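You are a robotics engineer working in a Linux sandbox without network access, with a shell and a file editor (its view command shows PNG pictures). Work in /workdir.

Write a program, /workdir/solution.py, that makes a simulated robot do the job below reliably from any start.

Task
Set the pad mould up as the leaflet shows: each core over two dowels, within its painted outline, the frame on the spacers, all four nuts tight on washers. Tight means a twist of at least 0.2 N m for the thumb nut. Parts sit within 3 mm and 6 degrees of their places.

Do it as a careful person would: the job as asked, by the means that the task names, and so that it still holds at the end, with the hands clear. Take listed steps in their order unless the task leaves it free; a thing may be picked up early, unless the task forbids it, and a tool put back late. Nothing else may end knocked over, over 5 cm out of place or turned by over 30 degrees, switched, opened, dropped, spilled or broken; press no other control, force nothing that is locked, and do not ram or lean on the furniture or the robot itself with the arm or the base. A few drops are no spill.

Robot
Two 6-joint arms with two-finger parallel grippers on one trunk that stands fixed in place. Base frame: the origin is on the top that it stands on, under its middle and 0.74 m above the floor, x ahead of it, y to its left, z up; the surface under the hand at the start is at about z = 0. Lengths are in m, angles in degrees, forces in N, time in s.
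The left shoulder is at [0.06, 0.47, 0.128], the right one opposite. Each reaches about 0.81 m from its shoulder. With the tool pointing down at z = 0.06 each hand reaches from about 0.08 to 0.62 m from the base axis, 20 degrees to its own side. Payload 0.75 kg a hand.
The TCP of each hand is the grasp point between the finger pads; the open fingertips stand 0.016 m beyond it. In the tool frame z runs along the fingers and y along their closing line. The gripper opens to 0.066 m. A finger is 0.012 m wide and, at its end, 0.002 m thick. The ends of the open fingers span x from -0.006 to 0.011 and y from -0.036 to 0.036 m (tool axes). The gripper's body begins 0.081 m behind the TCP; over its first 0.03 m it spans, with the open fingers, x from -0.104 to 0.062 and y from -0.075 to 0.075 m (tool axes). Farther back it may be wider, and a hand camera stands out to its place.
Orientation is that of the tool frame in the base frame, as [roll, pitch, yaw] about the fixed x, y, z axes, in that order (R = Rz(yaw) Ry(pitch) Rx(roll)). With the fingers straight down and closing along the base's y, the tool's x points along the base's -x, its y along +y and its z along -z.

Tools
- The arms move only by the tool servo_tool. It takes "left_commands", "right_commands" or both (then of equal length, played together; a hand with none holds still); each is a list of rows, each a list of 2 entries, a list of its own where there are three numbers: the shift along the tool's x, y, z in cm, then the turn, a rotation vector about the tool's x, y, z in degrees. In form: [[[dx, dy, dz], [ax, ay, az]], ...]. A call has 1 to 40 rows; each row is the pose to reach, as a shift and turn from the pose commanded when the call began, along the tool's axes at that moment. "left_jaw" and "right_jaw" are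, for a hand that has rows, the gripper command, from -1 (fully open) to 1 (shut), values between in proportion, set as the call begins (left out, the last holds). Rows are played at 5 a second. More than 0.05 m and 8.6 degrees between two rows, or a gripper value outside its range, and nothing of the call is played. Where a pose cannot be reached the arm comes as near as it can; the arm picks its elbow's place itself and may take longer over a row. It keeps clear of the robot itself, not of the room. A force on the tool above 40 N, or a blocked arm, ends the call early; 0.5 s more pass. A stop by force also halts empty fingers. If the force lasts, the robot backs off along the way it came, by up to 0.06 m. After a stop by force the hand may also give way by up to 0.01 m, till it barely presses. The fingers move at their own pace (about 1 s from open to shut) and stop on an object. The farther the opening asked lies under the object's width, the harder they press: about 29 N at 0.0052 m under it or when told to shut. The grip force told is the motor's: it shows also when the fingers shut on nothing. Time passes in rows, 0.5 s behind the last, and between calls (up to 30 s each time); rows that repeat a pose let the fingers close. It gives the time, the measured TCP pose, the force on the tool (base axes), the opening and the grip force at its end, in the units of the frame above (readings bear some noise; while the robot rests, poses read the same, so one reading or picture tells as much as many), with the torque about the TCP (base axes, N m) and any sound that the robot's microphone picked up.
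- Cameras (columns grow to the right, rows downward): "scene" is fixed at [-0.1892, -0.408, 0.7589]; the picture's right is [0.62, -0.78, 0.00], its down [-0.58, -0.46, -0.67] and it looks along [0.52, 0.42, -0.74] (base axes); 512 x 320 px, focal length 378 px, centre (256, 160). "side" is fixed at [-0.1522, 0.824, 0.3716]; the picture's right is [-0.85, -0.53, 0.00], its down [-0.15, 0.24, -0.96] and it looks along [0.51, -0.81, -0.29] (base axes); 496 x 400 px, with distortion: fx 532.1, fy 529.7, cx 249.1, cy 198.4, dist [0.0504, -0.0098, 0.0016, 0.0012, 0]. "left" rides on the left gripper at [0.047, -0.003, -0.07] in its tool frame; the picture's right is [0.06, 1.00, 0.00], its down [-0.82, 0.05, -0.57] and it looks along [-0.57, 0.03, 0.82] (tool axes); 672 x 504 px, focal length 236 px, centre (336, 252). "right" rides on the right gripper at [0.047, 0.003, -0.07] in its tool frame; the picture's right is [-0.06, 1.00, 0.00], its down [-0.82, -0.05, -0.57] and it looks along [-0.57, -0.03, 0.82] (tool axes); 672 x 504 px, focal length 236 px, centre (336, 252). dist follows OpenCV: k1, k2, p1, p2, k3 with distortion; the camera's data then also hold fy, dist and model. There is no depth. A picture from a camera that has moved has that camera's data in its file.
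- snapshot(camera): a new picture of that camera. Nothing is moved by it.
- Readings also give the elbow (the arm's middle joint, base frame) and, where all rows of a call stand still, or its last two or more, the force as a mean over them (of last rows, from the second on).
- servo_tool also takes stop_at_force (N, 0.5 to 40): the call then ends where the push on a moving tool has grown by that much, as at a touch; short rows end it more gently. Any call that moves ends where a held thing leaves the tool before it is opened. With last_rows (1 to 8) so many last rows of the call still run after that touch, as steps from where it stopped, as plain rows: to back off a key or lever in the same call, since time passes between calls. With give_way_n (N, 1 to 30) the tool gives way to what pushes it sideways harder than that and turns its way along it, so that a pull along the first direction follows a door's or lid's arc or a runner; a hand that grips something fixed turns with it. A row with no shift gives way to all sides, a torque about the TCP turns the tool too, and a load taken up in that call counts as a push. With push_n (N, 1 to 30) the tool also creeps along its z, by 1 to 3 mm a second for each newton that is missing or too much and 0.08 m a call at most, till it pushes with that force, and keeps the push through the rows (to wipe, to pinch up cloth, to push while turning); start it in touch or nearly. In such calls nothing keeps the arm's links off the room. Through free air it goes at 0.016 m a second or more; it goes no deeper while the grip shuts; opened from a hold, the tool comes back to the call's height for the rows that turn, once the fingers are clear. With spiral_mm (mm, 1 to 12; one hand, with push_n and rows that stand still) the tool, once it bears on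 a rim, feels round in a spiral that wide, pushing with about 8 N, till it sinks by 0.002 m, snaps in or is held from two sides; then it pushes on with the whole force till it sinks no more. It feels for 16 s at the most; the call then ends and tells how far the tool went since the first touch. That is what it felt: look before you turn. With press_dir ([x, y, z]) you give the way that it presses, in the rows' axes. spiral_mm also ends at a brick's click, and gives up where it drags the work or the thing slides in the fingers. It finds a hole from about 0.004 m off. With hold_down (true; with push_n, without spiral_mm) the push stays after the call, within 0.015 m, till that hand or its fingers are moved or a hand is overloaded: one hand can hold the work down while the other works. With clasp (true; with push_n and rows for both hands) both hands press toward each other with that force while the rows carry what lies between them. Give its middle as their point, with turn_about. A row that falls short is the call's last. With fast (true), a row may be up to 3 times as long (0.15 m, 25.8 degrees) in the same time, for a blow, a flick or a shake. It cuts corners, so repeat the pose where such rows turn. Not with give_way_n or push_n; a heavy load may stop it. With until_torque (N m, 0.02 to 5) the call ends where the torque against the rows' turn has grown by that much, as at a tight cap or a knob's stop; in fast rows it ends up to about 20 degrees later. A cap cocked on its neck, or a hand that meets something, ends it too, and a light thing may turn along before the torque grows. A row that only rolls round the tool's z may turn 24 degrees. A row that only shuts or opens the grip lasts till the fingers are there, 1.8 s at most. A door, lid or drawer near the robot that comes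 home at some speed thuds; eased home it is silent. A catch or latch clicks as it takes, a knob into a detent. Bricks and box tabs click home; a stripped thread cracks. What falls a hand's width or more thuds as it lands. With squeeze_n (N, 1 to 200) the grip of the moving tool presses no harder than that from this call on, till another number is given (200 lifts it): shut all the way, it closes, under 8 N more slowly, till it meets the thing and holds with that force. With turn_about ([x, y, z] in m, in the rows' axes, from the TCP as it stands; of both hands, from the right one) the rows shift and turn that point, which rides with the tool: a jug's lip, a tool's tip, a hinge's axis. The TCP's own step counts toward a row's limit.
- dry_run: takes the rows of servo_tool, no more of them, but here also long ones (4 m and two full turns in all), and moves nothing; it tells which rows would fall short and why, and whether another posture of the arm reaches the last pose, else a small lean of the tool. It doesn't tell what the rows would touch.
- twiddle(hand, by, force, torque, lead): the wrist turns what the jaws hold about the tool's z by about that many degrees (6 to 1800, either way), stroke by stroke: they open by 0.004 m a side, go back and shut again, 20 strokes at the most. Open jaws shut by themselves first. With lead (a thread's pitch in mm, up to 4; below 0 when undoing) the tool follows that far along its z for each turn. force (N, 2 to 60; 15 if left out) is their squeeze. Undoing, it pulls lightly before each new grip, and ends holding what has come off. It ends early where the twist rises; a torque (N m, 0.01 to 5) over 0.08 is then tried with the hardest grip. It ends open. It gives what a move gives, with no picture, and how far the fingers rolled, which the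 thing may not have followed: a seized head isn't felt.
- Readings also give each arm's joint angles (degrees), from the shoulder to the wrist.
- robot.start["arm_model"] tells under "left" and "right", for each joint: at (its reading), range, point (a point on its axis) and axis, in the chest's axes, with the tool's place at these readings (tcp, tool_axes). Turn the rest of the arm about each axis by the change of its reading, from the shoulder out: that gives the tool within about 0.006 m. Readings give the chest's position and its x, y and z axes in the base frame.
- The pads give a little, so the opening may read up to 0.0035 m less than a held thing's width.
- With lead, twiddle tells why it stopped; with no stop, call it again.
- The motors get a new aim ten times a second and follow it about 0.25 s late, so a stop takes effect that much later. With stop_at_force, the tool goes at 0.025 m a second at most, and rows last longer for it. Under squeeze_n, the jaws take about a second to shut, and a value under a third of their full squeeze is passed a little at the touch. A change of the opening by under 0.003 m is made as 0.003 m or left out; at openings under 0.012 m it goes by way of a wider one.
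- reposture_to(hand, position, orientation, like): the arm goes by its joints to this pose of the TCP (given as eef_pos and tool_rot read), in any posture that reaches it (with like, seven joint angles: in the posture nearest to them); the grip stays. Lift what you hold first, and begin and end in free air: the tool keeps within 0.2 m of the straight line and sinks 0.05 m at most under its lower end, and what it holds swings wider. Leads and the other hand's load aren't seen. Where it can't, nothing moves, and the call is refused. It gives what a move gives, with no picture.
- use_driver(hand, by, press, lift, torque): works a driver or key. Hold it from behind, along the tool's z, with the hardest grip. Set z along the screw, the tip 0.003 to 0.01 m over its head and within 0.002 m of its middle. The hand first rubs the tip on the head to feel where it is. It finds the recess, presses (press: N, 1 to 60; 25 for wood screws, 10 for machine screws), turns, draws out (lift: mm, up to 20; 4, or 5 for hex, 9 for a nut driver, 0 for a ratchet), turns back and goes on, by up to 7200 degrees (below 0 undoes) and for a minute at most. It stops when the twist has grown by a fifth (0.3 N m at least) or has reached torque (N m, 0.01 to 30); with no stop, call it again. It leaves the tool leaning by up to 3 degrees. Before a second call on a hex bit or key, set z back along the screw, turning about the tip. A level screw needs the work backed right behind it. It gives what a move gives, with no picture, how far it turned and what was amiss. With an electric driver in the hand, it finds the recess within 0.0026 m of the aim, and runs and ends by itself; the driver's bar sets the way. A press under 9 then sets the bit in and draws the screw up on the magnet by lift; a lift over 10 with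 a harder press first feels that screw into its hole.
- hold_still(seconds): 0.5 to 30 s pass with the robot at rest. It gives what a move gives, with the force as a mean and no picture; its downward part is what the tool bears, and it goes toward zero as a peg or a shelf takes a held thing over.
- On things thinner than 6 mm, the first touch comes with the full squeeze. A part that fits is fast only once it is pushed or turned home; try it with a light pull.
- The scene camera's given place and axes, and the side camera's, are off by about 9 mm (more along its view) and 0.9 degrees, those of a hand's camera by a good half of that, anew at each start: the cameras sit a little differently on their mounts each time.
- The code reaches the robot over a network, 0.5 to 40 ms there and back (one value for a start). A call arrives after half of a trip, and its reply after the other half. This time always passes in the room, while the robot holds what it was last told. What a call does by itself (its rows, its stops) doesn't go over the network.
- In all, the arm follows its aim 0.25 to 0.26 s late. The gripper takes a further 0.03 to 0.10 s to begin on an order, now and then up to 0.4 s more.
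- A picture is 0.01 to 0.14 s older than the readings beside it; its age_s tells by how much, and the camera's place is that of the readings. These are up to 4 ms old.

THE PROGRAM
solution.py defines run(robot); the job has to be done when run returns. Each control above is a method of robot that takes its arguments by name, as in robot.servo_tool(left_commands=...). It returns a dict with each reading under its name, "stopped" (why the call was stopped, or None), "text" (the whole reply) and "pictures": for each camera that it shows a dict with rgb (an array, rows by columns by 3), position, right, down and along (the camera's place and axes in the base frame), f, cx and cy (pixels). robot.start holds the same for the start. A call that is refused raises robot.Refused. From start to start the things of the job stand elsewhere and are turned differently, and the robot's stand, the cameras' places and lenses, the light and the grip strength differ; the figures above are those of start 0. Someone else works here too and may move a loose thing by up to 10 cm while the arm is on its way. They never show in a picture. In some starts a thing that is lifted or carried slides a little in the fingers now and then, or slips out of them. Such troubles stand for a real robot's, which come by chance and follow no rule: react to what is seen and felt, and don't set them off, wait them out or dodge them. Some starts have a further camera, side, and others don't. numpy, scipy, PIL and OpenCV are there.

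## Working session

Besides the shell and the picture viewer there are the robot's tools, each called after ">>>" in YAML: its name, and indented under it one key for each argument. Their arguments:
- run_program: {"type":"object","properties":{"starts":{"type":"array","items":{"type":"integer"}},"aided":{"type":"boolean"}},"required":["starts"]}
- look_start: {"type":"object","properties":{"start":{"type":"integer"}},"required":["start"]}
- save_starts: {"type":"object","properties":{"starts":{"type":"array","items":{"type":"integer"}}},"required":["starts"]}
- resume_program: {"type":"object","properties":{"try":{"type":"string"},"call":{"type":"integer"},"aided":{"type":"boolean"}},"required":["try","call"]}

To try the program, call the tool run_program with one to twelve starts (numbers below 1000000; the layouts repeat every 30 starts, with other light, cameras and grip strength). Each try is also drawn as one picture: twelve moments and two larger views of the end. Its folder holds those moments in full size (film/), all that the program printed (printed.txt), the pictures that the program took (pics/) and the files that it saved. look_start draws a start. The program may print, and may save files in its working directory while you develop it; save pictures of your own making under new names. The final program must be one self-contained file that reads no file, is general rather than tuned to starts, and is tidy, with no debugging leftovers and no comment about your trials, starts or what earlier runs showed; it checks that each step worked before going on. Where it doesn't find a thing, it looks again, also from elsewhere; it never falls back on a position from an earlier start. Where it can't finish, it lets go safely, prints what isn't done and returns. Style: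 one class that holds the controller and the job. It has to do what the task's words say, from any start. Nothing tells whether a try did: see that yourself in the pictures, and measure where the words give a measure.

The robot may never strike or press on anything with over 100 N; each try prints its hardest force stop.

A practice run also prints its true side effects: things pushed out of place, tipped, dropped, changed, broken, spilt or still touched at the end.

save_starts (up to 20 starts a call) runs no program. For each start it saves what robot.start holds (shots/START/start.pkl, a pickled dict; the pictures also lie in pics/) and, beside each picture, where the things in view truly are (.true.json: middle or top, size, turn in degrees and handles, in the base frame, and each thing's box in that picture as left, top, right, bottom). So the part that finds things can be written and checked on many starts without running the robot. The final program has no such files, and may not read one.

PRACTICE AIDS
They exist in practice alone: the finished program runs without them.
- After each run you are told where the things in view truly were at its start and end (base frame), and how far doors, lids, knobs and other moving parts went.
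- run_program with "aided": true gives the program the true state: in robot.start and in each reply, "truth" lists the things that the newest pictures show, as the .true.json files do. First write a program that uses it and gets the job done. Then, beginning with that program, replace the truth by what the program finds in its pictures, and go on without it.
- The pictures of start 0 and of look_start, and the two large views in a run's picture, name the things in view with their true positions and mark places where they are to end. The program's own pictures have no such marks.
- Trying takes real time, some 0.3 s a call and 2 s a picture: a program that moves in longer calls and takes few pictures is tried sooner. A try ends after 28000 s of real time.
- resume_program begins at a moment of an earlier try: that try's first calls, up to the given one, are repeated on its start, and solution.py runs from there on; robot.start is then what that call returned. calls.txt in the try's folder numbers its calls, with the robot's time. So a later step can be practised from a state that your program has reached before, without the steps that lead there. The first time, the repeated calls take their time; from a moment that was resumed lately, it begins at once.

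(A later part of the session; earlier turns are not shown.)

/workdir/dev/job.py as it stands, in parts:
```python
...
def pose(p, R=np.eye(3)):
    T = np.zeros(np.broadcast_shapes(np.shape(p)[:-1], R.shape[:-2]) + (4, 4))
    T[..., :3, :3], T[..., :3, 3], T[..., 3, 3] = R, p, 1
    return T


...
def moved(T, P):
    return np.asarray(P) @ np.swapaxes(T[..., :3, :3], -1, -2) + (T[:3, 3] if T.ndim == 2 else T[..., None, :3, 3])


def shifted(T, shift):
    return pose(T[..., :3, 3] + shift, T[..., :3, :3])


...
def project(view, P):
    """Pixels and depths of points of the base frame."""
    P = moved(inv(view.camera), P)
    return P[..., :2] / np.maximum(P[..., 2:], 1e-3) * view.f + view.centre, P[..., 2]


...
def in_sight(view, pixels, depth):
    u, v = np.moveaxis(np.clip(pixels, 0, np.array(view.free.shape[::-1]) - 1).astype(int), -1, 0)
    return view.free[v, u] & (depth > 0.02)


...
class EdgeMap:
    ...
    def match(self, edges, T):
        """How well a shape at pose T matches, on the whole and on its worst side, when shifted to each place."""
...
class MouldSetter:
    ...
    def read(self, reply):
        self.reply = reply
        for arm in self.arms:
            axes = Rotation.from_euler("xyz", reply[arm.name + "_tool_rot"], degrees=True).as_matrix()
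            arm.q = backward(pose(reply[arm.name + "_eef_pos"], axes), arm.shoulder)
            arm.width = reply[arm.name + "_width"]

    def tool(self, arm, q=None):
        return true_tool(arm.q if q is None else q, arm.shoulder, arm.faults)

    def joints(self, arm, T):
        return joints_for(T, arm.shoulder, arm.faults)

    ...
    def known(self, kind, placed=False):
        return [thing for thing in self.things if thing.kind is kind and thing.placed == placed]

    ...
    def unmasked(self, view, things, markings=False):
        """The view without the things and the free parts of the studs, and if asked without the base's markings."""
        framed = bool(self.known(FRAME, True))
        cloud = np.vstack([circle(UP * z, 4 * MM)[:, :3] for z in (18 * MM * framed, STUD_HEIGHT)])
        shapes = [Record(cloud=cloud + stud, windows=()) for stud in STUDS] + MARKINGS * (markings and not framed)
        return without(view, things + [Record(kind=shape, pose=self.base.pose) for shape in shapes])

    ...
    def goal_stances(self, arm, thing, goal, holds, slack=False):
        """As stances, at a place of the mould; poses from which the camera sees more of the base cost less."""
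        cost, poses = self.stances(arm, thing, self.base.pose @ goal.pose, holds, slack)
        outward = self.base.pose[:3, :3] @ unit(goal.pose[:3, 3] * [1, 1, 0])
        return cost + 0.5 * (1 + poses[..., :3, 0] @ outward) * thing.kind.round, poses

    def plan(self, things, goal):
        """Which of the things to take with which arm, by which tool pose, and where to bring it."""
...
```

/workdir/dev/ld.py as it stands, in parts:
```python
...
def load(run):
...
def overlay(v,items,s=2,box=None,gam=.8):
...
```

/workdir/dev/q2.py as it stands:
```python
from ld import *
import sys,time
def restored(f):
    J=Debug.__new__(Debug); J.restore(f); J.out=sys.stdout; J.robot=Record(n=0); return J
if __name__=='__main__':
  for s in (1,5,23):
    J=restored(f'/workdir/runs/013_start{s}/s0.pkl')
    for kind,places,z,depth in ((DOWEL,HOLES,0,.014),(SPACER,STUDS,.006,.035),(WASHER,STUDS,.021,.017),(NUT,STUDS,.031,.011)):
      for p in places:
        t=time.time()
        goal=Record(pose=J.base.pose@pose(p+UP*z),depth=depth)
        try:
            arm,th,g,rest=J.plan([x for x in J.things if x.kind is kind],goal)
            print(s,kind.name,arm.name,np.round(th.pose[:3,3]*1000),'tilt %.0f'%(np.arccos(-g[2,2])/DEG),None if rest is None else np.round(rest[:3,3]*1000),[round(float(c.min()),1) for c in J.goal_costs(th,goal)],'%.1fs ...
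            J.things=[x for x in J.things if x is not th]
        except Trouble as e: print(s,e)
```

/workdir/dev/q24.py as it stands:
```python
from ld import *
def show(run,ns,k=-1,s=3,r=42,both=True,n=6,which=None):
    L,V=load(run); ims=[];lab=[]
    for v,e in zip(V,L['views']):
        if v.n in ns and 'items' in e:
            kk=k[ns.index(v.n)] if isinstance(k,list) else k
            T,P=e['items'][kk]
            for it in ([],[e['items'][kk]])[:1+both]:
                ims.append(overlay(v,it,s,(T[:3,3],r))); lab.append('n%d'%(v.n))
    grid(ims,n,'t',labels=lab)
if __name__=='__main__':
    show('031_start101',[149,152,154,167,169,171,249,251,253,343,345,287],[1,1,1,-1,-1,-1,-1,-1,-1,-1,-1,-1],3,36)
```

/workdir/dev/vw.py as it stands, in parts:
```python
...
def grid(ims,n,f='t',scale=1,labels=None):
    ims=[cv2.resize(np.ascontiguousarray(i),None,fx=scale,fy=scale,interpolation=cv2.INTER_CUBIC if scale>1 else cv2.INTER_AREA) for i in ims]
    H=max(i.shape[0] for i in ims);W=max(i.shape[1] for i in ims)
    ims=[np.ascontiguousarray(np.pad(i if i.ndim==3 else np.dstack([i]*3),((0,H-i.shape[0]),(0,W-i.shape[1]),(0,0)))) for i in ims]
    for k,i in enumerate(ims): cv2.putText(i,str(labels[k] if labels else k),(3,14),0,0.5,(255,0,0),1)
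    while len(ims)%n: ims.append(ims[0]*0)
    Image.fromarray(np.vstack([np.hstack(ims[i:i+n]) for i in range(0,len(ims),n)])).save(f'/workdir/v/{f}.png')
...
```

```bash
cd /workdir/runs && python3 - <<'E'
import glob,re
for f in sorted(glob.glob('/workdir/runs/03[01]*/notes.txt')):
    if '101' in f: continue
    L=open(f).read().split('\n'); kind=None; out=[]
    for i,l in enumerate(L):
        m=re.match(r'\d+ PICK (\D+?) (left|right) \[',l)
        if m: kind=m.group(1)
        m=re.match(r'\d+ +sink (12.5) \[(.*?)\]',l)
        if m and 'core' in kind:
            a=list(map(float,m.group(2).split())); n=re.match(r'\d+ +sink \S+ \[(.*?)\]',L[i+1]); b=list(map(float,n.group(1).split())) if n else [0,0,99]
            out.append('%s(%.1f,%.1f,%.0f)>(%.1f,%.1f,%.0f)%s'%(kind[0],*a,*b,'!' if b[2]>8 else ''))
    print(f.split('/')[3],' '.join(out))
E
```

```text
030_start60 l(-1.1,1.8,10)>(0.2,-0.1,3) r(-1.5,1.2,9)>(0.5,0.3,-0)
030_start65 l(-0.2,-1.2,14)>(1.3,-3.5,12)! l(-0.7,1.1,9)>(0.1,-0.7,2) r(-0.2,-0.6,10)>(1.0,-0.6,2)
030_start67 l(-0.8,1.7,10)>(0.5,-0.3,0) r(-1.4,2.8,10)>(0.7,-0.1,3)
030_start68 l(-0.3,-0.1,10)>(0.4,-0.8,1) r(-0.8,1.8,9)>(1.2,-0.1,2)
030_start70 l(-1.6,0.7,9)>(0.1,-0.1,2) r(-0.6,1.7,11)>(0.1,-0.8,3)
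030_start72 
030_start79 l(-0.2,-0.9,15)>(0.0,0.0,99)! l(-0.5,1.2,11)>(0.7,-0.8,2) r(0.3,0.0,11)>(1.0,-1.2,3)
030_start80 l(-0.8,1.6,8)>(1.0,-0.5,1) r(-0.7,1.0,12)>(0.6,-0.0,0)
030_start82 l(-1.0,0.5,9)>(0.2,-0.1,0) r(0.4,0.9,14)>(1.5,-0.7,3)
030_start83 l(-0.3,1.1,11)>(-0.2,-0.2,0) r(-1.0,1.4,10)>(0.9,-0.8,1)
031_start103 l(-0.3,-1.2,14)>(1.8,-3.2,12)! l(0.5,-1.6,12)>(0.7,-0.9,11)! l(-0.1,0.3,12)>(0.0,-1.2,3) r(1.2,-2.4,12)>(0.3,-0.8,12)! r(-1.0,1.5,8)>(-0.3,-0.6,-1)
031_start104 l(0.1,0.4,11)>(0.8,-1.4,2) r(-1.8,0.9,9)>(0.1,-0.2,2)
031_start105 l(-0.4,-0.7,13)>(2.3,-1.8,12)! l(-1.2,-1.3,11)>(1.4,-0.3,3) r(-0.4,1.3,8)>(-0.6,-0.3,0)
031_start107 l(-0.5,-1.7,12)>(0.6,0.4,2) r(0.8,-2.3,12)>(0.7,-1.6,12)! r(0.5,-0.2,10)>(0.7,-1.0,2)
031_start108 l(-1.3,0.8,8)>(0.4,-0.0,-2) r(-0.1,0.4,11)>(0.1,-1.7,2)
031_start111 l(-0.0,0.7,14)>(0.0,0.0,99)! l(1.0,-0.3,11)>(0.0,-1.1,3) r(0.2,1.3,7)>(0.1,-0.2,0)
031_start114 l(0.3,0.6,12)>(0.6,-0.9,2) r(0.1,1.1,10)>(0.8,0.5,1)
031_start115 l(0.1,1.5,11)>(0.6,-0.4,2) r(0.2,1.1,9)>(0.6,-1.2,1)
031_start116 l(-0.6,1.0,10)>(0.1,-0.2,1) r(-1.4,1.2,9)>(0.2,-0.1,1)
```

```bash
cd /workdir/dev && cat > q25.py <<'E'
from q2 import *
import re,collections
R=[]
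for run in sys.argv[1:]:
    L,V=load(run); J=restored(f'/workdir/runs/{run}/s0.pkl'); N=open(f'/workdir/runs/{run}/notes.txt').read().split('\n')
    done={int(m.group(2)):int(m.group(1)) for l in N if (m:=re.match(r'(\d+) STATE p(\d+)',l))}
    seated={int(l.split()[0]) for l in N if ' seated ' in l}
    for v,e in zip(V,L['views']):
        if v.n not in seated or 'items' not in e: continue
        B=e['items'][0][0]; J.base.pose=B; stage=max([k for k in done if done[k]<=v.n],default=0)
        if stage>=10: J.known(FRAME) and setattr(J.known(FRAME)[0],'placed',True)
        clear=J.unmasked(v,[])
        for k,g in enumerate(PLACES):
            kind=g.kind
            same=kind is PLACES[stage].kind or (k==stage+1) or (k>stage and kind is PLACES[min(stage+1,18)].kind)
            if not same or k not in done: continue
            seat=B@g.pose; r=v.camera[:3,3]-seat[:3,3]
            if norm(r)>.165 or in_sight(v,*project(v,moved(seat,kind.cloud))).mean()<.8: continue
            spread=[0.4*MM,0.4*MM,1.5*MM,.02,.02,0] if kind.round else [MM,MM,1.5*MM,.01,.01,.02]
            hs=np.linspace(0,NUT_SEAT-g.pose[2,3],3) if kind is NUT else [0]
            f=max((fit([v if kind is NUT else clear],kind.close_edges,shifted(seat,UP*h),spread,(4,3,2)) for h in hs),key=lambda f:f.score)
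            there=k<=stage or (kind is NUT and v.n>done[k-1] and k==stage+1)
            R.append((kind.name.split()[-1],there,np.arccos(r[2]/norm(r))/DEG,f.score,run,v.n,k))
pickle.dump(R,open('/tmp/R.pkl','wb'))
S=collections.defaultdict(list)
for k,t,a,s,*_ in R: S[k,t,a>17].append(s)
for k in sorted(S): print(k,len(S[k]),np.round(np.sort(S[k])[:6] if k[1] else np.sort(S[k])[-6:],2),'med %.2f'%np.median(S[k]))
E
python3 q25.py 030_start{60,65,67,68,70,79,80,82,83} 031_start{103,104,105,107,108,111,114,115}
```

```text
('core', False, np.False_) 3 [0.11 0.11 0.23] med 0.11
('core', False, np.True_) 33 [0.32 0.35 0.36 0.36 0.49 0.52] med 0.20
('core', True, np.False_) 24 [0.57 0.59 0.61 0.61 0.62 0.64] med 0.69
('core', True, np.True_) 10 [0.47 0.5  0.54 0.57 0.6  0.61] med 0.61
('dowel', False, np.False_) 12 [0.17 0.2  0.22 0.26 0.54 0.6 ] med 0.15
('dowel', False, np.True_) 38 [0.1  0.1  0.12 0.12 0.13 0.13] med 0.08
('dowel', True, np.False_) 42 [0.44 0.52 0.52 0.54 0.55 0.55] med 0.61
('dowel', True, np.True_) 210 [0.42 0.47 0.49 0.49 0.49 0.5 ] med 0.61
('nut', False, np.False_) 24 [0.19 0.19 0.2  0.21 0.23 0.26] med 0.16
('nut', False, np.True_) 54 [0.26 0.26 0.27 0.27 0.28 0.28] med 0.19
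('nut', True, np.False_) 85 [0.1  0.12 0.12 0.13 0.14 0.14] med 0.87
('nut', True, np.True_) 149 [0.24 0.25 0.25 0.37 0.4  0.49] med 0.66
('spacer', False, np.True_) 15 [0.02 0.03 0.03 0.04 0.07 0.09] med 0.02
('spacer', True, np.False_) 53 [0.28 0.31 0.33 0.36 0.38 0.44] med 0.78
('spacer', True, np.True_) 44 [0.36 0.46 0.46 0.53 0.54 0.55] med 0.61
('washer', False, np.True_) 10 [0.05 0.05 0.09 0.13 0.2  0.22] med 0.05
('washer', True, np.False_) 49 [0.08 0.44 0.45 0.52 0.53 0.59] med 0.95
('washer', True, np.True_) 96 [0.09 0.16 0.19 0.21 0.23 0.25] med 0.53
```

```bash
cd /workdir/runs && for s in 116 114 107 103; do echo "== $s"; grep -B9 -A3 -E "TROUBLE.*(in its place|isn't seen|as it is held|down and tight|into its place|where it was|be brought)" 031_start$s/notes.txt | grep -vE "guide" | cut -c1-105 | awk '!s[$0]++' | head -34; done
```

```text
== 116
351   mould 181 0.97 [ 0.2 -0.5 -1.2]
351   seated dowel 0.09 [ 0.  0.1 0.5 0.4 -0.1 0. ]
353   mould 183 0.94 [ 0.4 -0.5 -1.3]
353   seated dowel 0.28 [ 0.1 0.3 -0.  0.1 -0. -0. ]
355   mould 189 0.88 [-0.4 0.3 -1.3]
355   seated dowel 0.30 [ 0.1 0.2 0.  0.  0.2 -0. ]
355 TROUBLE the dowel isn't in its place
374 FOUND dowel 0.89 [224.5 88.2 25. ] lean 90
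376   relocate dowel 0.61 0.82 [ 0.6 -0.6 0. ]
376 LOOKED dowel [223.5 83.2 120. ] 9 1 [[225.0, 88.0, 25.0]]
--
434   mould 111 0.96 [ 0. -0.2 -0.9]
440   over [0. 0. 0.] [-0.2 -0.1 -0.5]
441   sink 12.5 [-1.4 1.2 8.9] [1.1, -3.0, 2.0]
442   sink 0.5 [ 0.2 -0.1 1.4] [2.2, -1.8, 3.8]
446   mould 104 0.96 [-0.4 0.2 -0.7]
446   seated right pad core 0.74 [ 0.4 0.5 -1.9 -0.1 -0.  0.3]
446 STATE p5.pkl
446 PICK spacer left [304.3 -50.5  6. ] tilt 5 
448   relocate spacer 0.09 0.14 [-0.6 -4.  0. ]
448 TROUBLE the spacer isn't where it was
468 FOUND spacer 0.66 [387.1 -43.6  6. ] lean 0
468 LOOKED spacer [304.3 -50.5 120. ] 9 4 [[414.0, -168.0, 14.0], [480.0, -303.0, 9.0], [493.0, -57.0, 9.
468 PICK spacer left [387.1 -43.6  6. ] tilt 10 
571   mould 73 0.95 [-0. -0.7 -0.8]
581   over [0. 0. 0.] [ 0.4 -0.8 0.1]
582   sink 33.0 [ 1.  0.4 32. ] [0.6, -2.4, 4.5]
583   sink 0.5 [-0. -0.8 2.1] [-1.7, -1.3, 5.3]
589   mould 65 0.94 [ 0.2 0.2 -0.6]
589   seated spacer 0.74 [-0.1 0.3 0.4 0.1 0.2 -0. ]
589 STATE p8.pkl
589 TROUBLE the spacer can't be brought to its place by either hand
609 FOUND spacer 0.59 [492.9 -56.8  8.6] lean 90
609 LOOKED spacer [492.7 -57.1 120. ] 9 1 [[493.0, -57.0, 9.0]]
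== 114
1066   sink 2.3 [0.6 1.5 7.6] [2.7, 6.5, 11.7]
1067   over [-2.1 2.1 0. ] [0.1 0.2 0. ]
1068   sink 2.3 [0.4 0.3 7.9] [-1.6, -4.1, 10.6]
1071   over [ 2.1 -2.1 0. ] [-0.5 0.3 -0. ]
1072   sink 2.3 [0.6 0.1 7.6] [0.2, -0.4, 11.0]
1078   over [0. 3. 0.] [0.9 0.1 0.6]
1079   sink 2.3 [ 2. -0.4 7.8] [-4.4, -12.2, 10.4]
1082   over [-0. -3. 0.] [-0.4 0.4 -1.3]
1083   sink 2.3 [-0.8 -0.1 7.9] [2.8, 7.2, 10.7]
1083 TROUBLE the thumb nut doesn't go into its place
1086   in hand 0.87 [-0.1 -0.  0.1 0. -0.1 -0. ] w 23.8
1086   mould 50 0.96 [-0.1 -0.1 -1. ]
== 107
503   sink 21.0 [ 0.4 0.4 21.6] [-0.6, -1.1, 2.1]
504   sink 0.5 [ 0.3 -1.  5.6] [-0.7, -0.9, 2.4]
508   mould 184 0.94 [ 0.4 -0.4 -0.6]
508   seated clamp frame 0.80 [-0. 0. 0. -0. -0. -0.]
508 STATE p10.pkl
508 PICK washer left [ 316. -100.4  18. ] tilt 15 
510   relocate washer 0.71 0.81 [-0.3 0.4 0.1]
521   at grasp [-0.1 0.8 -2.4] width 20.5
522   in hand 0.86 [-0.7 0. -0.2 -0. -0.6 -0. ] w 20.5
523 TROUBLE the washer can't be put in as it is held
525   in hand 0.85 [ 0.1 0. -0.1 0.  0. -0. ] w 20.5
528   sink -1.0 [ 0.6 -1.1 -0.2] [5.1, -9.4, 9.4]
530 PICK washer left [ 316.3 -101.1  18.1] tilt 15 
--
926   stroke [-0.5 -0.3 0.1] [-0.6 0.1] h 0.3 turned 135 0.2 w 23.9 False 0
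931   stroke [ 0.4 -0.2 -0.2] [-0.6 0.1] h 0.0 turned 24 -0.0 w 23.9 True 0
936   wrench stopped in row 3 (left hand): the torque grew by the amount 
936   stroke [-0.4 0.2 -0.5] [-0.4 0. ] h 0.0 turned 11 -0.1 w 23.9 True 2
941   wrench stopped in row 3 (left hand): the torque grew by the amount 
941   stroke [-0.2 0.  0.7] [-0.4 0.1] h 0.0 turned 11 0.0 w 23.9 True 4
946   wrench stopped in row 3 (left hand): the torque grew by the amount 
946   stroke [ 0.  0.3 -0.6] [-0.2 0. ] h 0.0 turned 11 -0.2 w 23.9 True 6
950   mould 35 0.26 [0.5 0. 2.1]
950 TROUBLE the mould isn't seen where it was
959 MOULD [-2.  3.7 17.4]
963   mould 87 0.96 [ 0. -0.8 -0.2]
== 103
1023   wrench [24.4 24.1 24. 24.4 23.9 24.3] [0.26, 0.6, 0.29, 0.28, 0.44] [-0.4 0.4 -2.3]
1023   stroke [ 1.3 0.4 -0. ] [-0. 0.] h 0.0 turned 59 0.4 w 24.3 True 2
1032   wrench [24.4 24.2 24. 24.4 23.9 24.3] [0.19, 0.52, 0.29, 0.25, 0.56] [-0.4 0.5 -2.4]
1032   stroke [-0.2 -0.7 -0.4] [-0. 0.] h 0.0 turned 59 0.6 w 24.3 True 3
1043   wrench [24.3 24.2 24. 24.4 23.9 24.3] [0.23, 0.54, 0.42, 0.28, 0.47] [ 0.2 -0.5 -2.2]
1043   stroke [ 0.6 -0.1 0.6] [-0. 0.] h 0.0 turned 59 0.5 w 24.3 True 4
1048   mould 76 0.78 [-0.1 -0.3 -1.5]
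1048   seated thumb nut 0.62 [ 0.2 0.6 -4.7 -0.4 0. -0. ]
1048 TROUBLE the nut isn't down and tight
1050   mould 78 0.78 [-0.1 0.1 -1.4]
1050   seated thumb nut 0.67 [ 0.3 0.5 -4.3 -0.3 0.1 -0. ]
```

```bash
cd /workdir/runs && awk '$1>=290 && $1<=351' 031_start116/notes.txt | grep -v "mould" | cut -c1-100 | tail -22; echo; awk '($1>=1015 && $1<=1050) || ($1>=1083 && $1<=1110)' 031_start114/notes.txt | cut -c1-100 | head -40; echo;  awk '$1>=860 && $1<=1020' 031_start103/notes.txt | grep -E "TIGHTEN|stroke" | sed -E 's/\[[^]]*\]//g' | tr -s ' ' | awk '{printf "%s | ", $0} END {print ""}' | sed 's/stroke //g' | cut -c1-2500
```

```text
312   relocate dowel 0.51 0.66 [ 0.8 -0.9 -0. ]
312 LOOKED dowel [ 300. -240. 280.] 24 1 [[371.0, -301.0, 13.0]]
312 PICK dowel right [ 370.5 -300.8  13.5] tilt 15 
314   relocate dowel 0.65 0.79 [-1.3 -0.3 -0.1]
320   at grasp [-0.7 0.1 -0.4] width 8.5
321   in hand 0.60 [ 1.4 0.2 0.1 -0.  0.7 0. ] w 8.5
324   in hand 0.63 [ 0.  0.  0.1 -0.  0.1 0. ] w 8.5
324   guide 24 1.00 [-0.  0.1 0. ]
331   over [0. 0. 0.] [ 0.1 -0.2 -0.3]
332   sink 8.5 [ 0.4 -0.4 12.3] [3.6, 11.5, 12.2]
336   over [0. 0. 0.] [ 0.2 0. -0.1]
337   sink 8.5 [ 0.3 -1.6 4.8] [-2.3, -7.1, 0.7]
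338   sink 0.5 [0.5 0.1 1.2] [6.5, 22.7, 0.0]
342   guide 15 0.62 [ 0.1 -0.2 -0. ]
342   seated dowel 0.62 [ 0. -0.1 -0.3 0.5 -0.4 0. ]
342 STATE p3.pkl
346   guide 12 0.50 [-0.1 0.1 0. ]
346   seated dowel 0.60 [-0.  0.1 -0.2 -0.3 -0.2 -0. ]
348   guide 9 0.47 [ 0. -0.2 -0. ]
348   seated dowel 0.62 [-0.2 -0. -0.5 0.1 -1.  0. ]
351   guide 12 0.50 [-0.1 0.  0. ]
351   seated dowel 0.09 [ 0.  0.1 0.5 0.4 -0.1 0. ]

1015   over [0. 0. 0.] [ 0.4 -0.  1.6]
1016   sink 2.3 [2. 0.9 7.9] [-5.1, -10.9, 7.3]
1018   over [1.6 0. 0. ] [0.4 0.3 0.4]
1019   sink 2.3 [1.7 0.5 7.8] [4.0, 6.6, 11.0]
1021   over [-1.6 0.  0. ] [-0.2 -0.  0.5]
1022   sink 2.3 [-0.  0.2 7.6] [-0.4, -2.7, 10.9]
1028   over [0.8 1.4 0. ] [-1.  0.8 0.9]
1029   sink 2.3 [ 0.2 -0.  7.7] [-2.2, -4.3, 8.9]
1032   over [-0.8 -1.4 0. ] [ 0.1 -0.5 -1.2]
1033   sink 2.3 [-0.5 -0.1 7.8] [1.5, 2.7, 9.7]
1035   over [-0.8 1.4 0. ] [-0.1 -0.2 1. ]
1036   sink 2.3 [ 0.6 -0.  7.7] [-2.0, -5.0, 9.2]
1039   over [ 0.8 -1.4 0. ] [-0.1 -0.1 1. ]
1040   sink 2.3 [ 0.5 -1.  7.8] [4.0, 5.5, 10.7]
1046   over [3. 0. 0.] [ 1.1 0.7 -0.7]
1047   sink 2.3 [ 0.7 -0.2 7.7] [-2.4, -6.9, 10.5]
1083   sink 2.3 [-0.8 -0.1 7.9] [2.8, 7.2, 10.7]
1083 TROUBLE the thumb nut doesn't go into its place
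1086   in hand 0.87 [-0.1 -0.  0.1 0. -0.1 -0. ] w 23.8
1086   mould 50 0.96 [-0.1 -0.1 -1. ]
1086   guide 13 0.59 [-0.5 -0.3 -0. ]
1091   over [0. 0. 0.] [ 0.2 -0.5 -0.5]
1092   sink 2.3 [-0.8 -0.3 0.8] [-0.5, 1.9, 6.0]
1096   mould 51 1.00 [-0.1 -0.1 -0.8]
1096   guide 6 0.27 [-0. -0.1 0. ]
1096   seated thumb nut 0.71 [-0.5 -0.  1.4 -0.4 -0.6 -0. ]
1096 TIGHTEN left tilt 0 sweep 270
1099   mould 104 0.98 [ 0.1 0.5 -2.1]
1099   guide 10 0.50 [-0.3 -0.1 -0. ]
1106   stroke [ 0.5 0.3 -0.1] [-0.7 0.4] h 7.3 turned 270 0.2 w 24.4 False 0

872 h 7.3 turned 270 0.1 w 24.4 False 0 | 879 h 6.4 turned 269 0.2 w 24.4 False 0 | 884 h 5.4 turned 269 0.1 w 24.4 False 0 | 889 h 4.5 turned 269 0.2 w 24.4 False 0 | 894 h 3.6 turned 269 0.2 w 24.4 False 0 | 898 h 2.6 turned 269 0.2 w 24.3 False 0 | 902 h 1.7 turned 269 0.1 w 24.3 False 0 | 909 h 0.8 turned 270 0.2 w 24.1 False 0 | 914 h 0.0 turned 24 -0.0 w 23.6 True 0 | 923 h 0.0 turned 58 0.4 w 24.4 True 1 | 934 h 0.0 turned 60 0.4 w 20.6 True 2 | 944 h 0.0 turned 59 0.5 w 24.4 True 3 | 954 h 0.0 turned 59 0.4 w 24.4 True 4 | 965 h 0.0 turned 60 0.3 w 21.2 False 0 | 973 h 0.0 turned 2 0.3 w 24.4 True 0 | 984 h 0.0 turned 59 0.4 w 24.4 True 1 | 994 h 0.0 turned 60 0.3 w 21.5 False 0 | 1001 h 0.0 turned 2 -0.0 w 24.4 True 0 | 1012 h 0.0 turned 59 0.4 w 24.4 True 1 | 
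```

```bash
cd /workdir/runs && awk '$1>=915 && $1<=1000' 031_start103/notes.txt | grep -E "wrench" | cut -c1-130; grep -E "TIGHTEN" 031_start103/notes.txt; awk '$1<=346' 031_start116/notes.txt | grep -E "PICK|STATE|seated|LOOKED|in hand|sink" | cut -c1-100 | sed -n '18,44p'; awk '$1>=1000 && $1<=1014' 031_start114/notes.txt | cut -c1-100; cd ../dev; python3 -c "
from q24 import *
L,V=load('031_start114'); n=[v.n for v in V if 1000<v.n<1012]; print(n)
show('031_start114',n+[1086],[0]*(len(n)-1)+[1,1],3,70,False,4)"
```

```text
923   wrench [24. 24. 24.4 24. 24. 24.4] [0.43, 0.46, 0.18, 0.49, 0.37] [-0.8 0.8 -3.1]
934   wrench [24.3 23.6 24.2 23.5 22.6 20.6] [0.31, 0.44, 0.37, 0.18, 0.39] [ 8.5 -9.5 -1.2]
944   wrench [24.4 23.9 24.3 24.2 24. 24.4] [0.28, 0.44, 0.25, 0.46, 0.46] [-1.8 1.7 -2.4]
954   wrench [24.4 23.9 24.3 24.3 23.9 24.4] [0.25, 0.46, 0.35, 0.47, 0.38] [-0.7 1. -2.2]
965   wrench [24.4 23.9 24.1 23.6 23. 21.2] [0.22, 0.52, 0.25, 0.3, 0.31] [ 7.9 -8.8 -0.8]
984   wrench [24.4 24. 24.2 24.4 23.9 24.4] [0.19, 0.5, 0.31, 0.41, 0.43] [-1.1 1.2 -2.4]
994   wrench [24.4 24. 24. 23.9 23.1 21.5] [0.19, 0.5, 0.37, 0.16, 0.28] [ 7.5 -8.9 -1.7]
726 TIGHTEN left tilt 0 sweep 270
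859 TIGHTEN right tilt 0 sweep 270
1050 TIGHTEN right tilt 0 sweep 270
1144 TIGHTEN right tilt 15 sweep 135
1309 TIGHTEN left tilt 0 sweep 270
186 PICK dowel right [ 442.3 -306.9  5. ] tilt 45 
197   in hand 0.45 [ 1.5 0.1 0. -0. -0.5 0. ] w 8.4
200   in hand 0.52 [-1.1 0.1 -0. -0. -0.3 0. ] w 8.4
207   sink 8.5 [ 0.3 -0.4 14.3] [-4.1, -7.8, 12.3]
209   sink 8.5 [ 0.3 -0.1 14.3] [5.0, 5.0, 12.6]
216   sink 8.5 [ 1.5 -0.5 13.7] [-4.7, -8.2, 11.7]
222   sink 8.5 [ 9. -2.3 8.9] [3.8, 2.6, 9.0]
223   sink 0.5 [3. 0.4 3. ] [-10.6, -18.4, 2.2]
227   seated dowel 0.12 [ 0.1 0.1 -0.8 -0. -0.1 -0. ]
229   seated dowel 0.24 [ 0.  0.2 0.2 0.8 -0.  0. ]
231   seated dowel 0.35 [-0.2 0.4 -0.2 -0.5 -0.9 0. ]
231 STATE p2.pkl
261 LOOKED dowel [488.8 50.1 220. ] 12 0 []
312 LOOKED dowel [ 300. -240. 280.] 24 1 [[371.0, -301.0, 13.0]]
312 PICK dowel right [ 370.5 -300.8  13.5] tilt 15 
321   in hand 0.60 [ 1.4 0.2 0.1 -0.  0.7 0. ] w 8.5
324   in hand 0.63 [ 0.  0.  0.1 -0.  0.1 0. ] w 8.5
332   sink 8.5 [ 0.4 -0.4 12.3] [3.6, 11.5, 12.2]
337   sink 8.5 [ 0.3 -1.6 4.8] [-2.3, -7.1, 0.7]
338   sink 0.5 [0.5 0.1 1.2] [6.5, 22.7, 0.0]
342   seated dowel 0.62 [ 0. -0.1 -0.3 0.5 -0.4 0. ]
342 STATE p3.pkl
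346   seated dowel 0.60 [-0.  0.1 -0.2 -0.3 -0.2 -0. ]
1008   over [0. 0. 0.] [ 1.5 1.3 -0.4]
1009   sink 2.3 [2.1 1.4 8. ] [0.2, 1.0, 9.3]
[]
```

View /workdir/v/t.png

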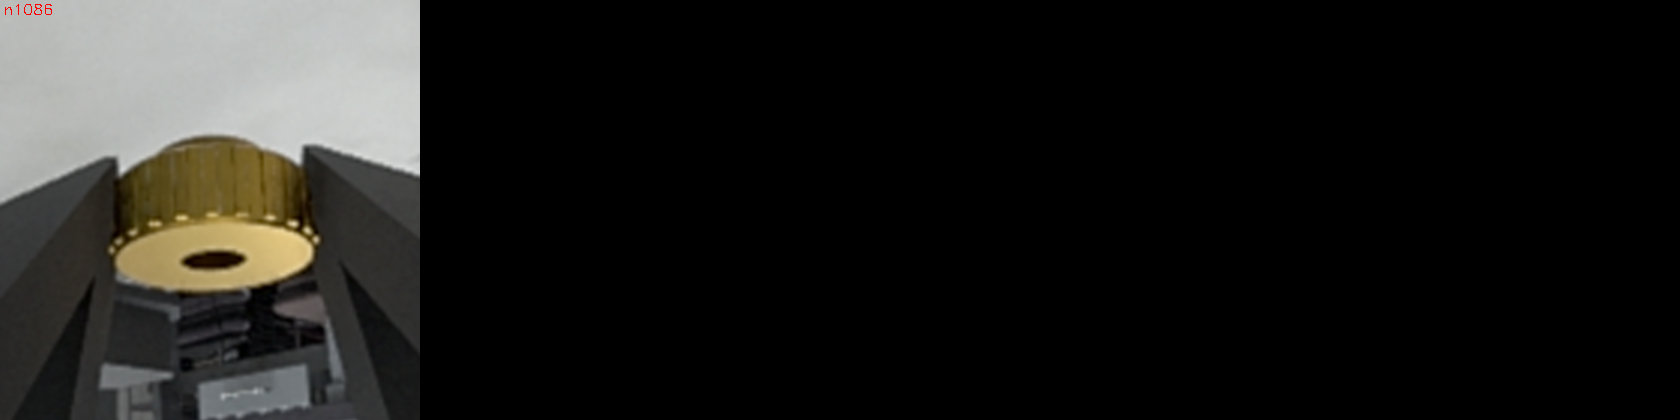

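```bash
cd /workdir/runs && awk '$1>=975 && $1<=1007' 031_start114/notes.txt | cut -c1-100; cd ../dev; python3 -c "
from q24 import *
L,V=load('031_start114'); ims=[]
n=[v.n for v in V if 975<v.n<1008][-1]
for v,e in zip(V,L['views']):
  if v.n in (n,1086): ims.append(overlay(v,e['items'][1:],1.5)[:480,150:850]); print(v.n,np.round(v.q/DEG),np.round(e['items'][2][0][:3,3]*1e3,1))
grid(ims,2)"
```

```text
977   mould 83 1.00 [-0.1 -0.3 -1.1]
977   guide 12 0.57 [-0.2 -0.5 0. ]
977   seated thumb nut 0.67 [-0.6 0.1 -5.9 -0. -0.5 -0. ]
977 STATE p17.pkl
977 PICK thumb nut right [ 495.5 -167.6  11.8] tilt 12 
980   relocate thumb nut 0.75 0.90 [-0.6 -0.3 -0. ]
992   at grasp [-1.1 -0. -0.6] width 23.8
993   in hand 0.81 [-0.1 -0.  0.1 0. -0.6 -0. ] w 23.8
996   in hand 0.85 [ 0.  0.  0.1 -0. -0.2 -0. ] w 23.8
996   mould 47 0.96 [ 0.4 -0.6 -0.8]
996   guide 17 0.77 [-0.6 -0.3 -0. ]
996 [ 67.  44.  52.  42.  72. -79.] [276.6 112.8  19.3]
1086 [ 67.  43.  53.  42.  72. -79.] [276.6 112.8  19.1]
```

View /workdir/v/t.png

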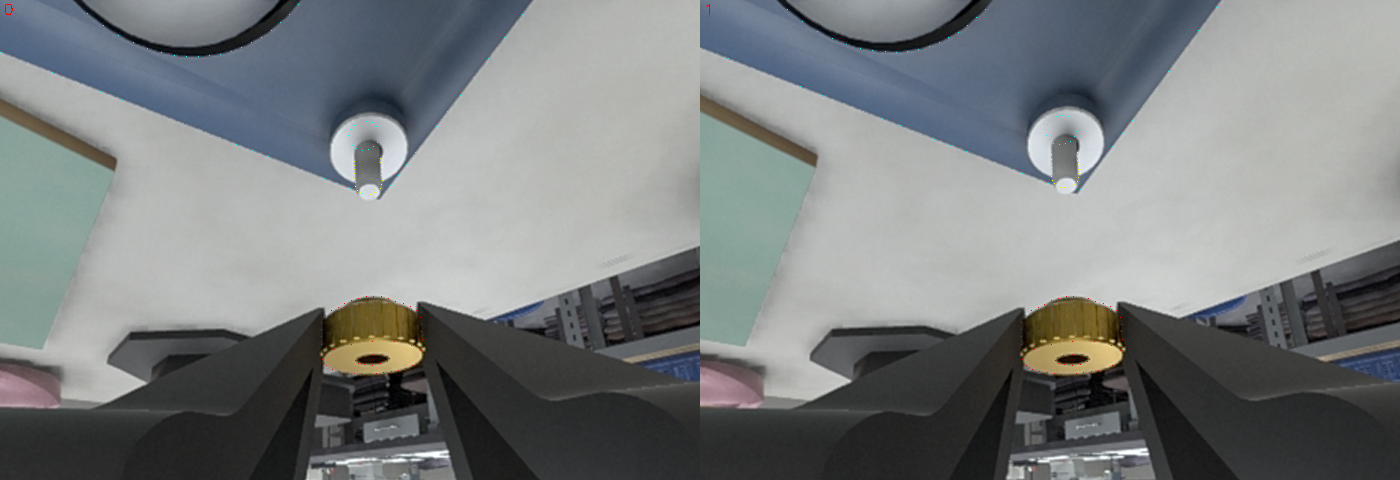

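```bash
cd /workdir/dev && cat > q26.py <<'E'
from q2 import *
for run,p,n in (('031_start107',10,522),('030_start83',11,537)):
    L,V=load(run); J=restored(f'/workdir/runs/{run}/p{p}.pkl'); v,e=[(v,e) for v,e in zip(V,L['views']) if v.n==n][0]
    arm=J.left; held=inv(J.tool(arm,v.q))@e['items'][1][0]; g=PLACES[p+1]
    th=min(J.known(WASHER),key=lambda t:norm((t.pose-e['items'][1][0])[:3,3]))
    a,t,grasp,rest=J.plan(J.known(WASHER),g); hold=inv(t.pose)@grasp
    print(run,'held',np.round(held[:3,3]*1e3,1),held[:3,2],'planned',np.round(inv(hold)[:3,3]*1e3,1),inv(hold)[:3,2])
    for H in (hold,inv(held)):
        c,P=J.goal_stances(arm,th,g,H[None],True); print(np.round(c[:,0],1))
        P=(J.base.pose@g.pose@WASHER.symmetries)@H; q=J.joints(arm,P); qh=J.joints(arm,shifted(P,UP*HOVER))
    k=np.argmin(J.goal_stances(arm,th,g,hold[None],True)[0][:,0]); print(np.round(q[k]/DEG,1),np.round(qh[k]/DEG,1),JOINT_HIGH/DEG,JOINT_LOW/DEG)
E
python3 q26.py
```

```text
031_start107 held [1.9 0.  9.9] [-0.25 -0.   -0.97] planned [ 3.3 -0.  12. ] [-0.26 -0.   -0.97]
[2.6 2.4 2.3 2.1 2.  1.9 1.9 1.9 1.9 2.  2.1 2.2 2.4 2.7 3.6 inf inf 3.2 3.2 3.1 3.1 3.  2.9 2.7 inf inf inf inf inf inf inf inf inf inf inf inf inf inf inf inf inf inf
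 inf inf inf inf inf inf]
[inf inf inf inf inf inf inf inf inf inf inf inf inf inf inf inf inf inf inf inf inf inf inf inf inf inf inf inf inf inf inf inf inf inf inf inf inf inf inf inf inf inf
 inf inf inf inf inf inf]
[-56.7  17.9 102.1  15.8  54.4 -71.8] [-56.7  14.5  98.7  14.7  60.9 -69.7] [ 75.8  68.  150.  125.  120.  168. ] [ -75.8  -32.    26.  -125.    16.  -168. ]
030_start83 held [ 1.9  0.  10. ] [-0.43 -0.   -0.9 ] planned [ 3.4  0.  11.9] [-0.42 -0.   -0.91]
[4.  4.  4.  4.  4.  4.  4.1 4.1 3.9 3.6 3.5 4.  4.1 3.6 3.4 3.4 3.5 3.6 inf inf inf 4.3 4.  4.  inf inf inf inf inf inf inf inf inf inf inf inf inf inf inf inf inf inf
 inf inf inf inf inf inf]
[inf inf inf inf inf inf inf inf inf inf inf inf inf inf inf inf inf inf inf inf inf inf inf inf inf inf inf inf inf inf inf inf inf inf inf inf inf inf inf inf inf inf
 inf inf inf inf inf inf]
[ -67.8   11.7  114.8   21.9   67.2 -131.8] [ -67.8    7.5  111.6   21.    74.  -128.9] [ 75.8  68.  150.  125.  120.  168. ] [ -75.8  -32.    26.  -125.    16.  -168. ]
```

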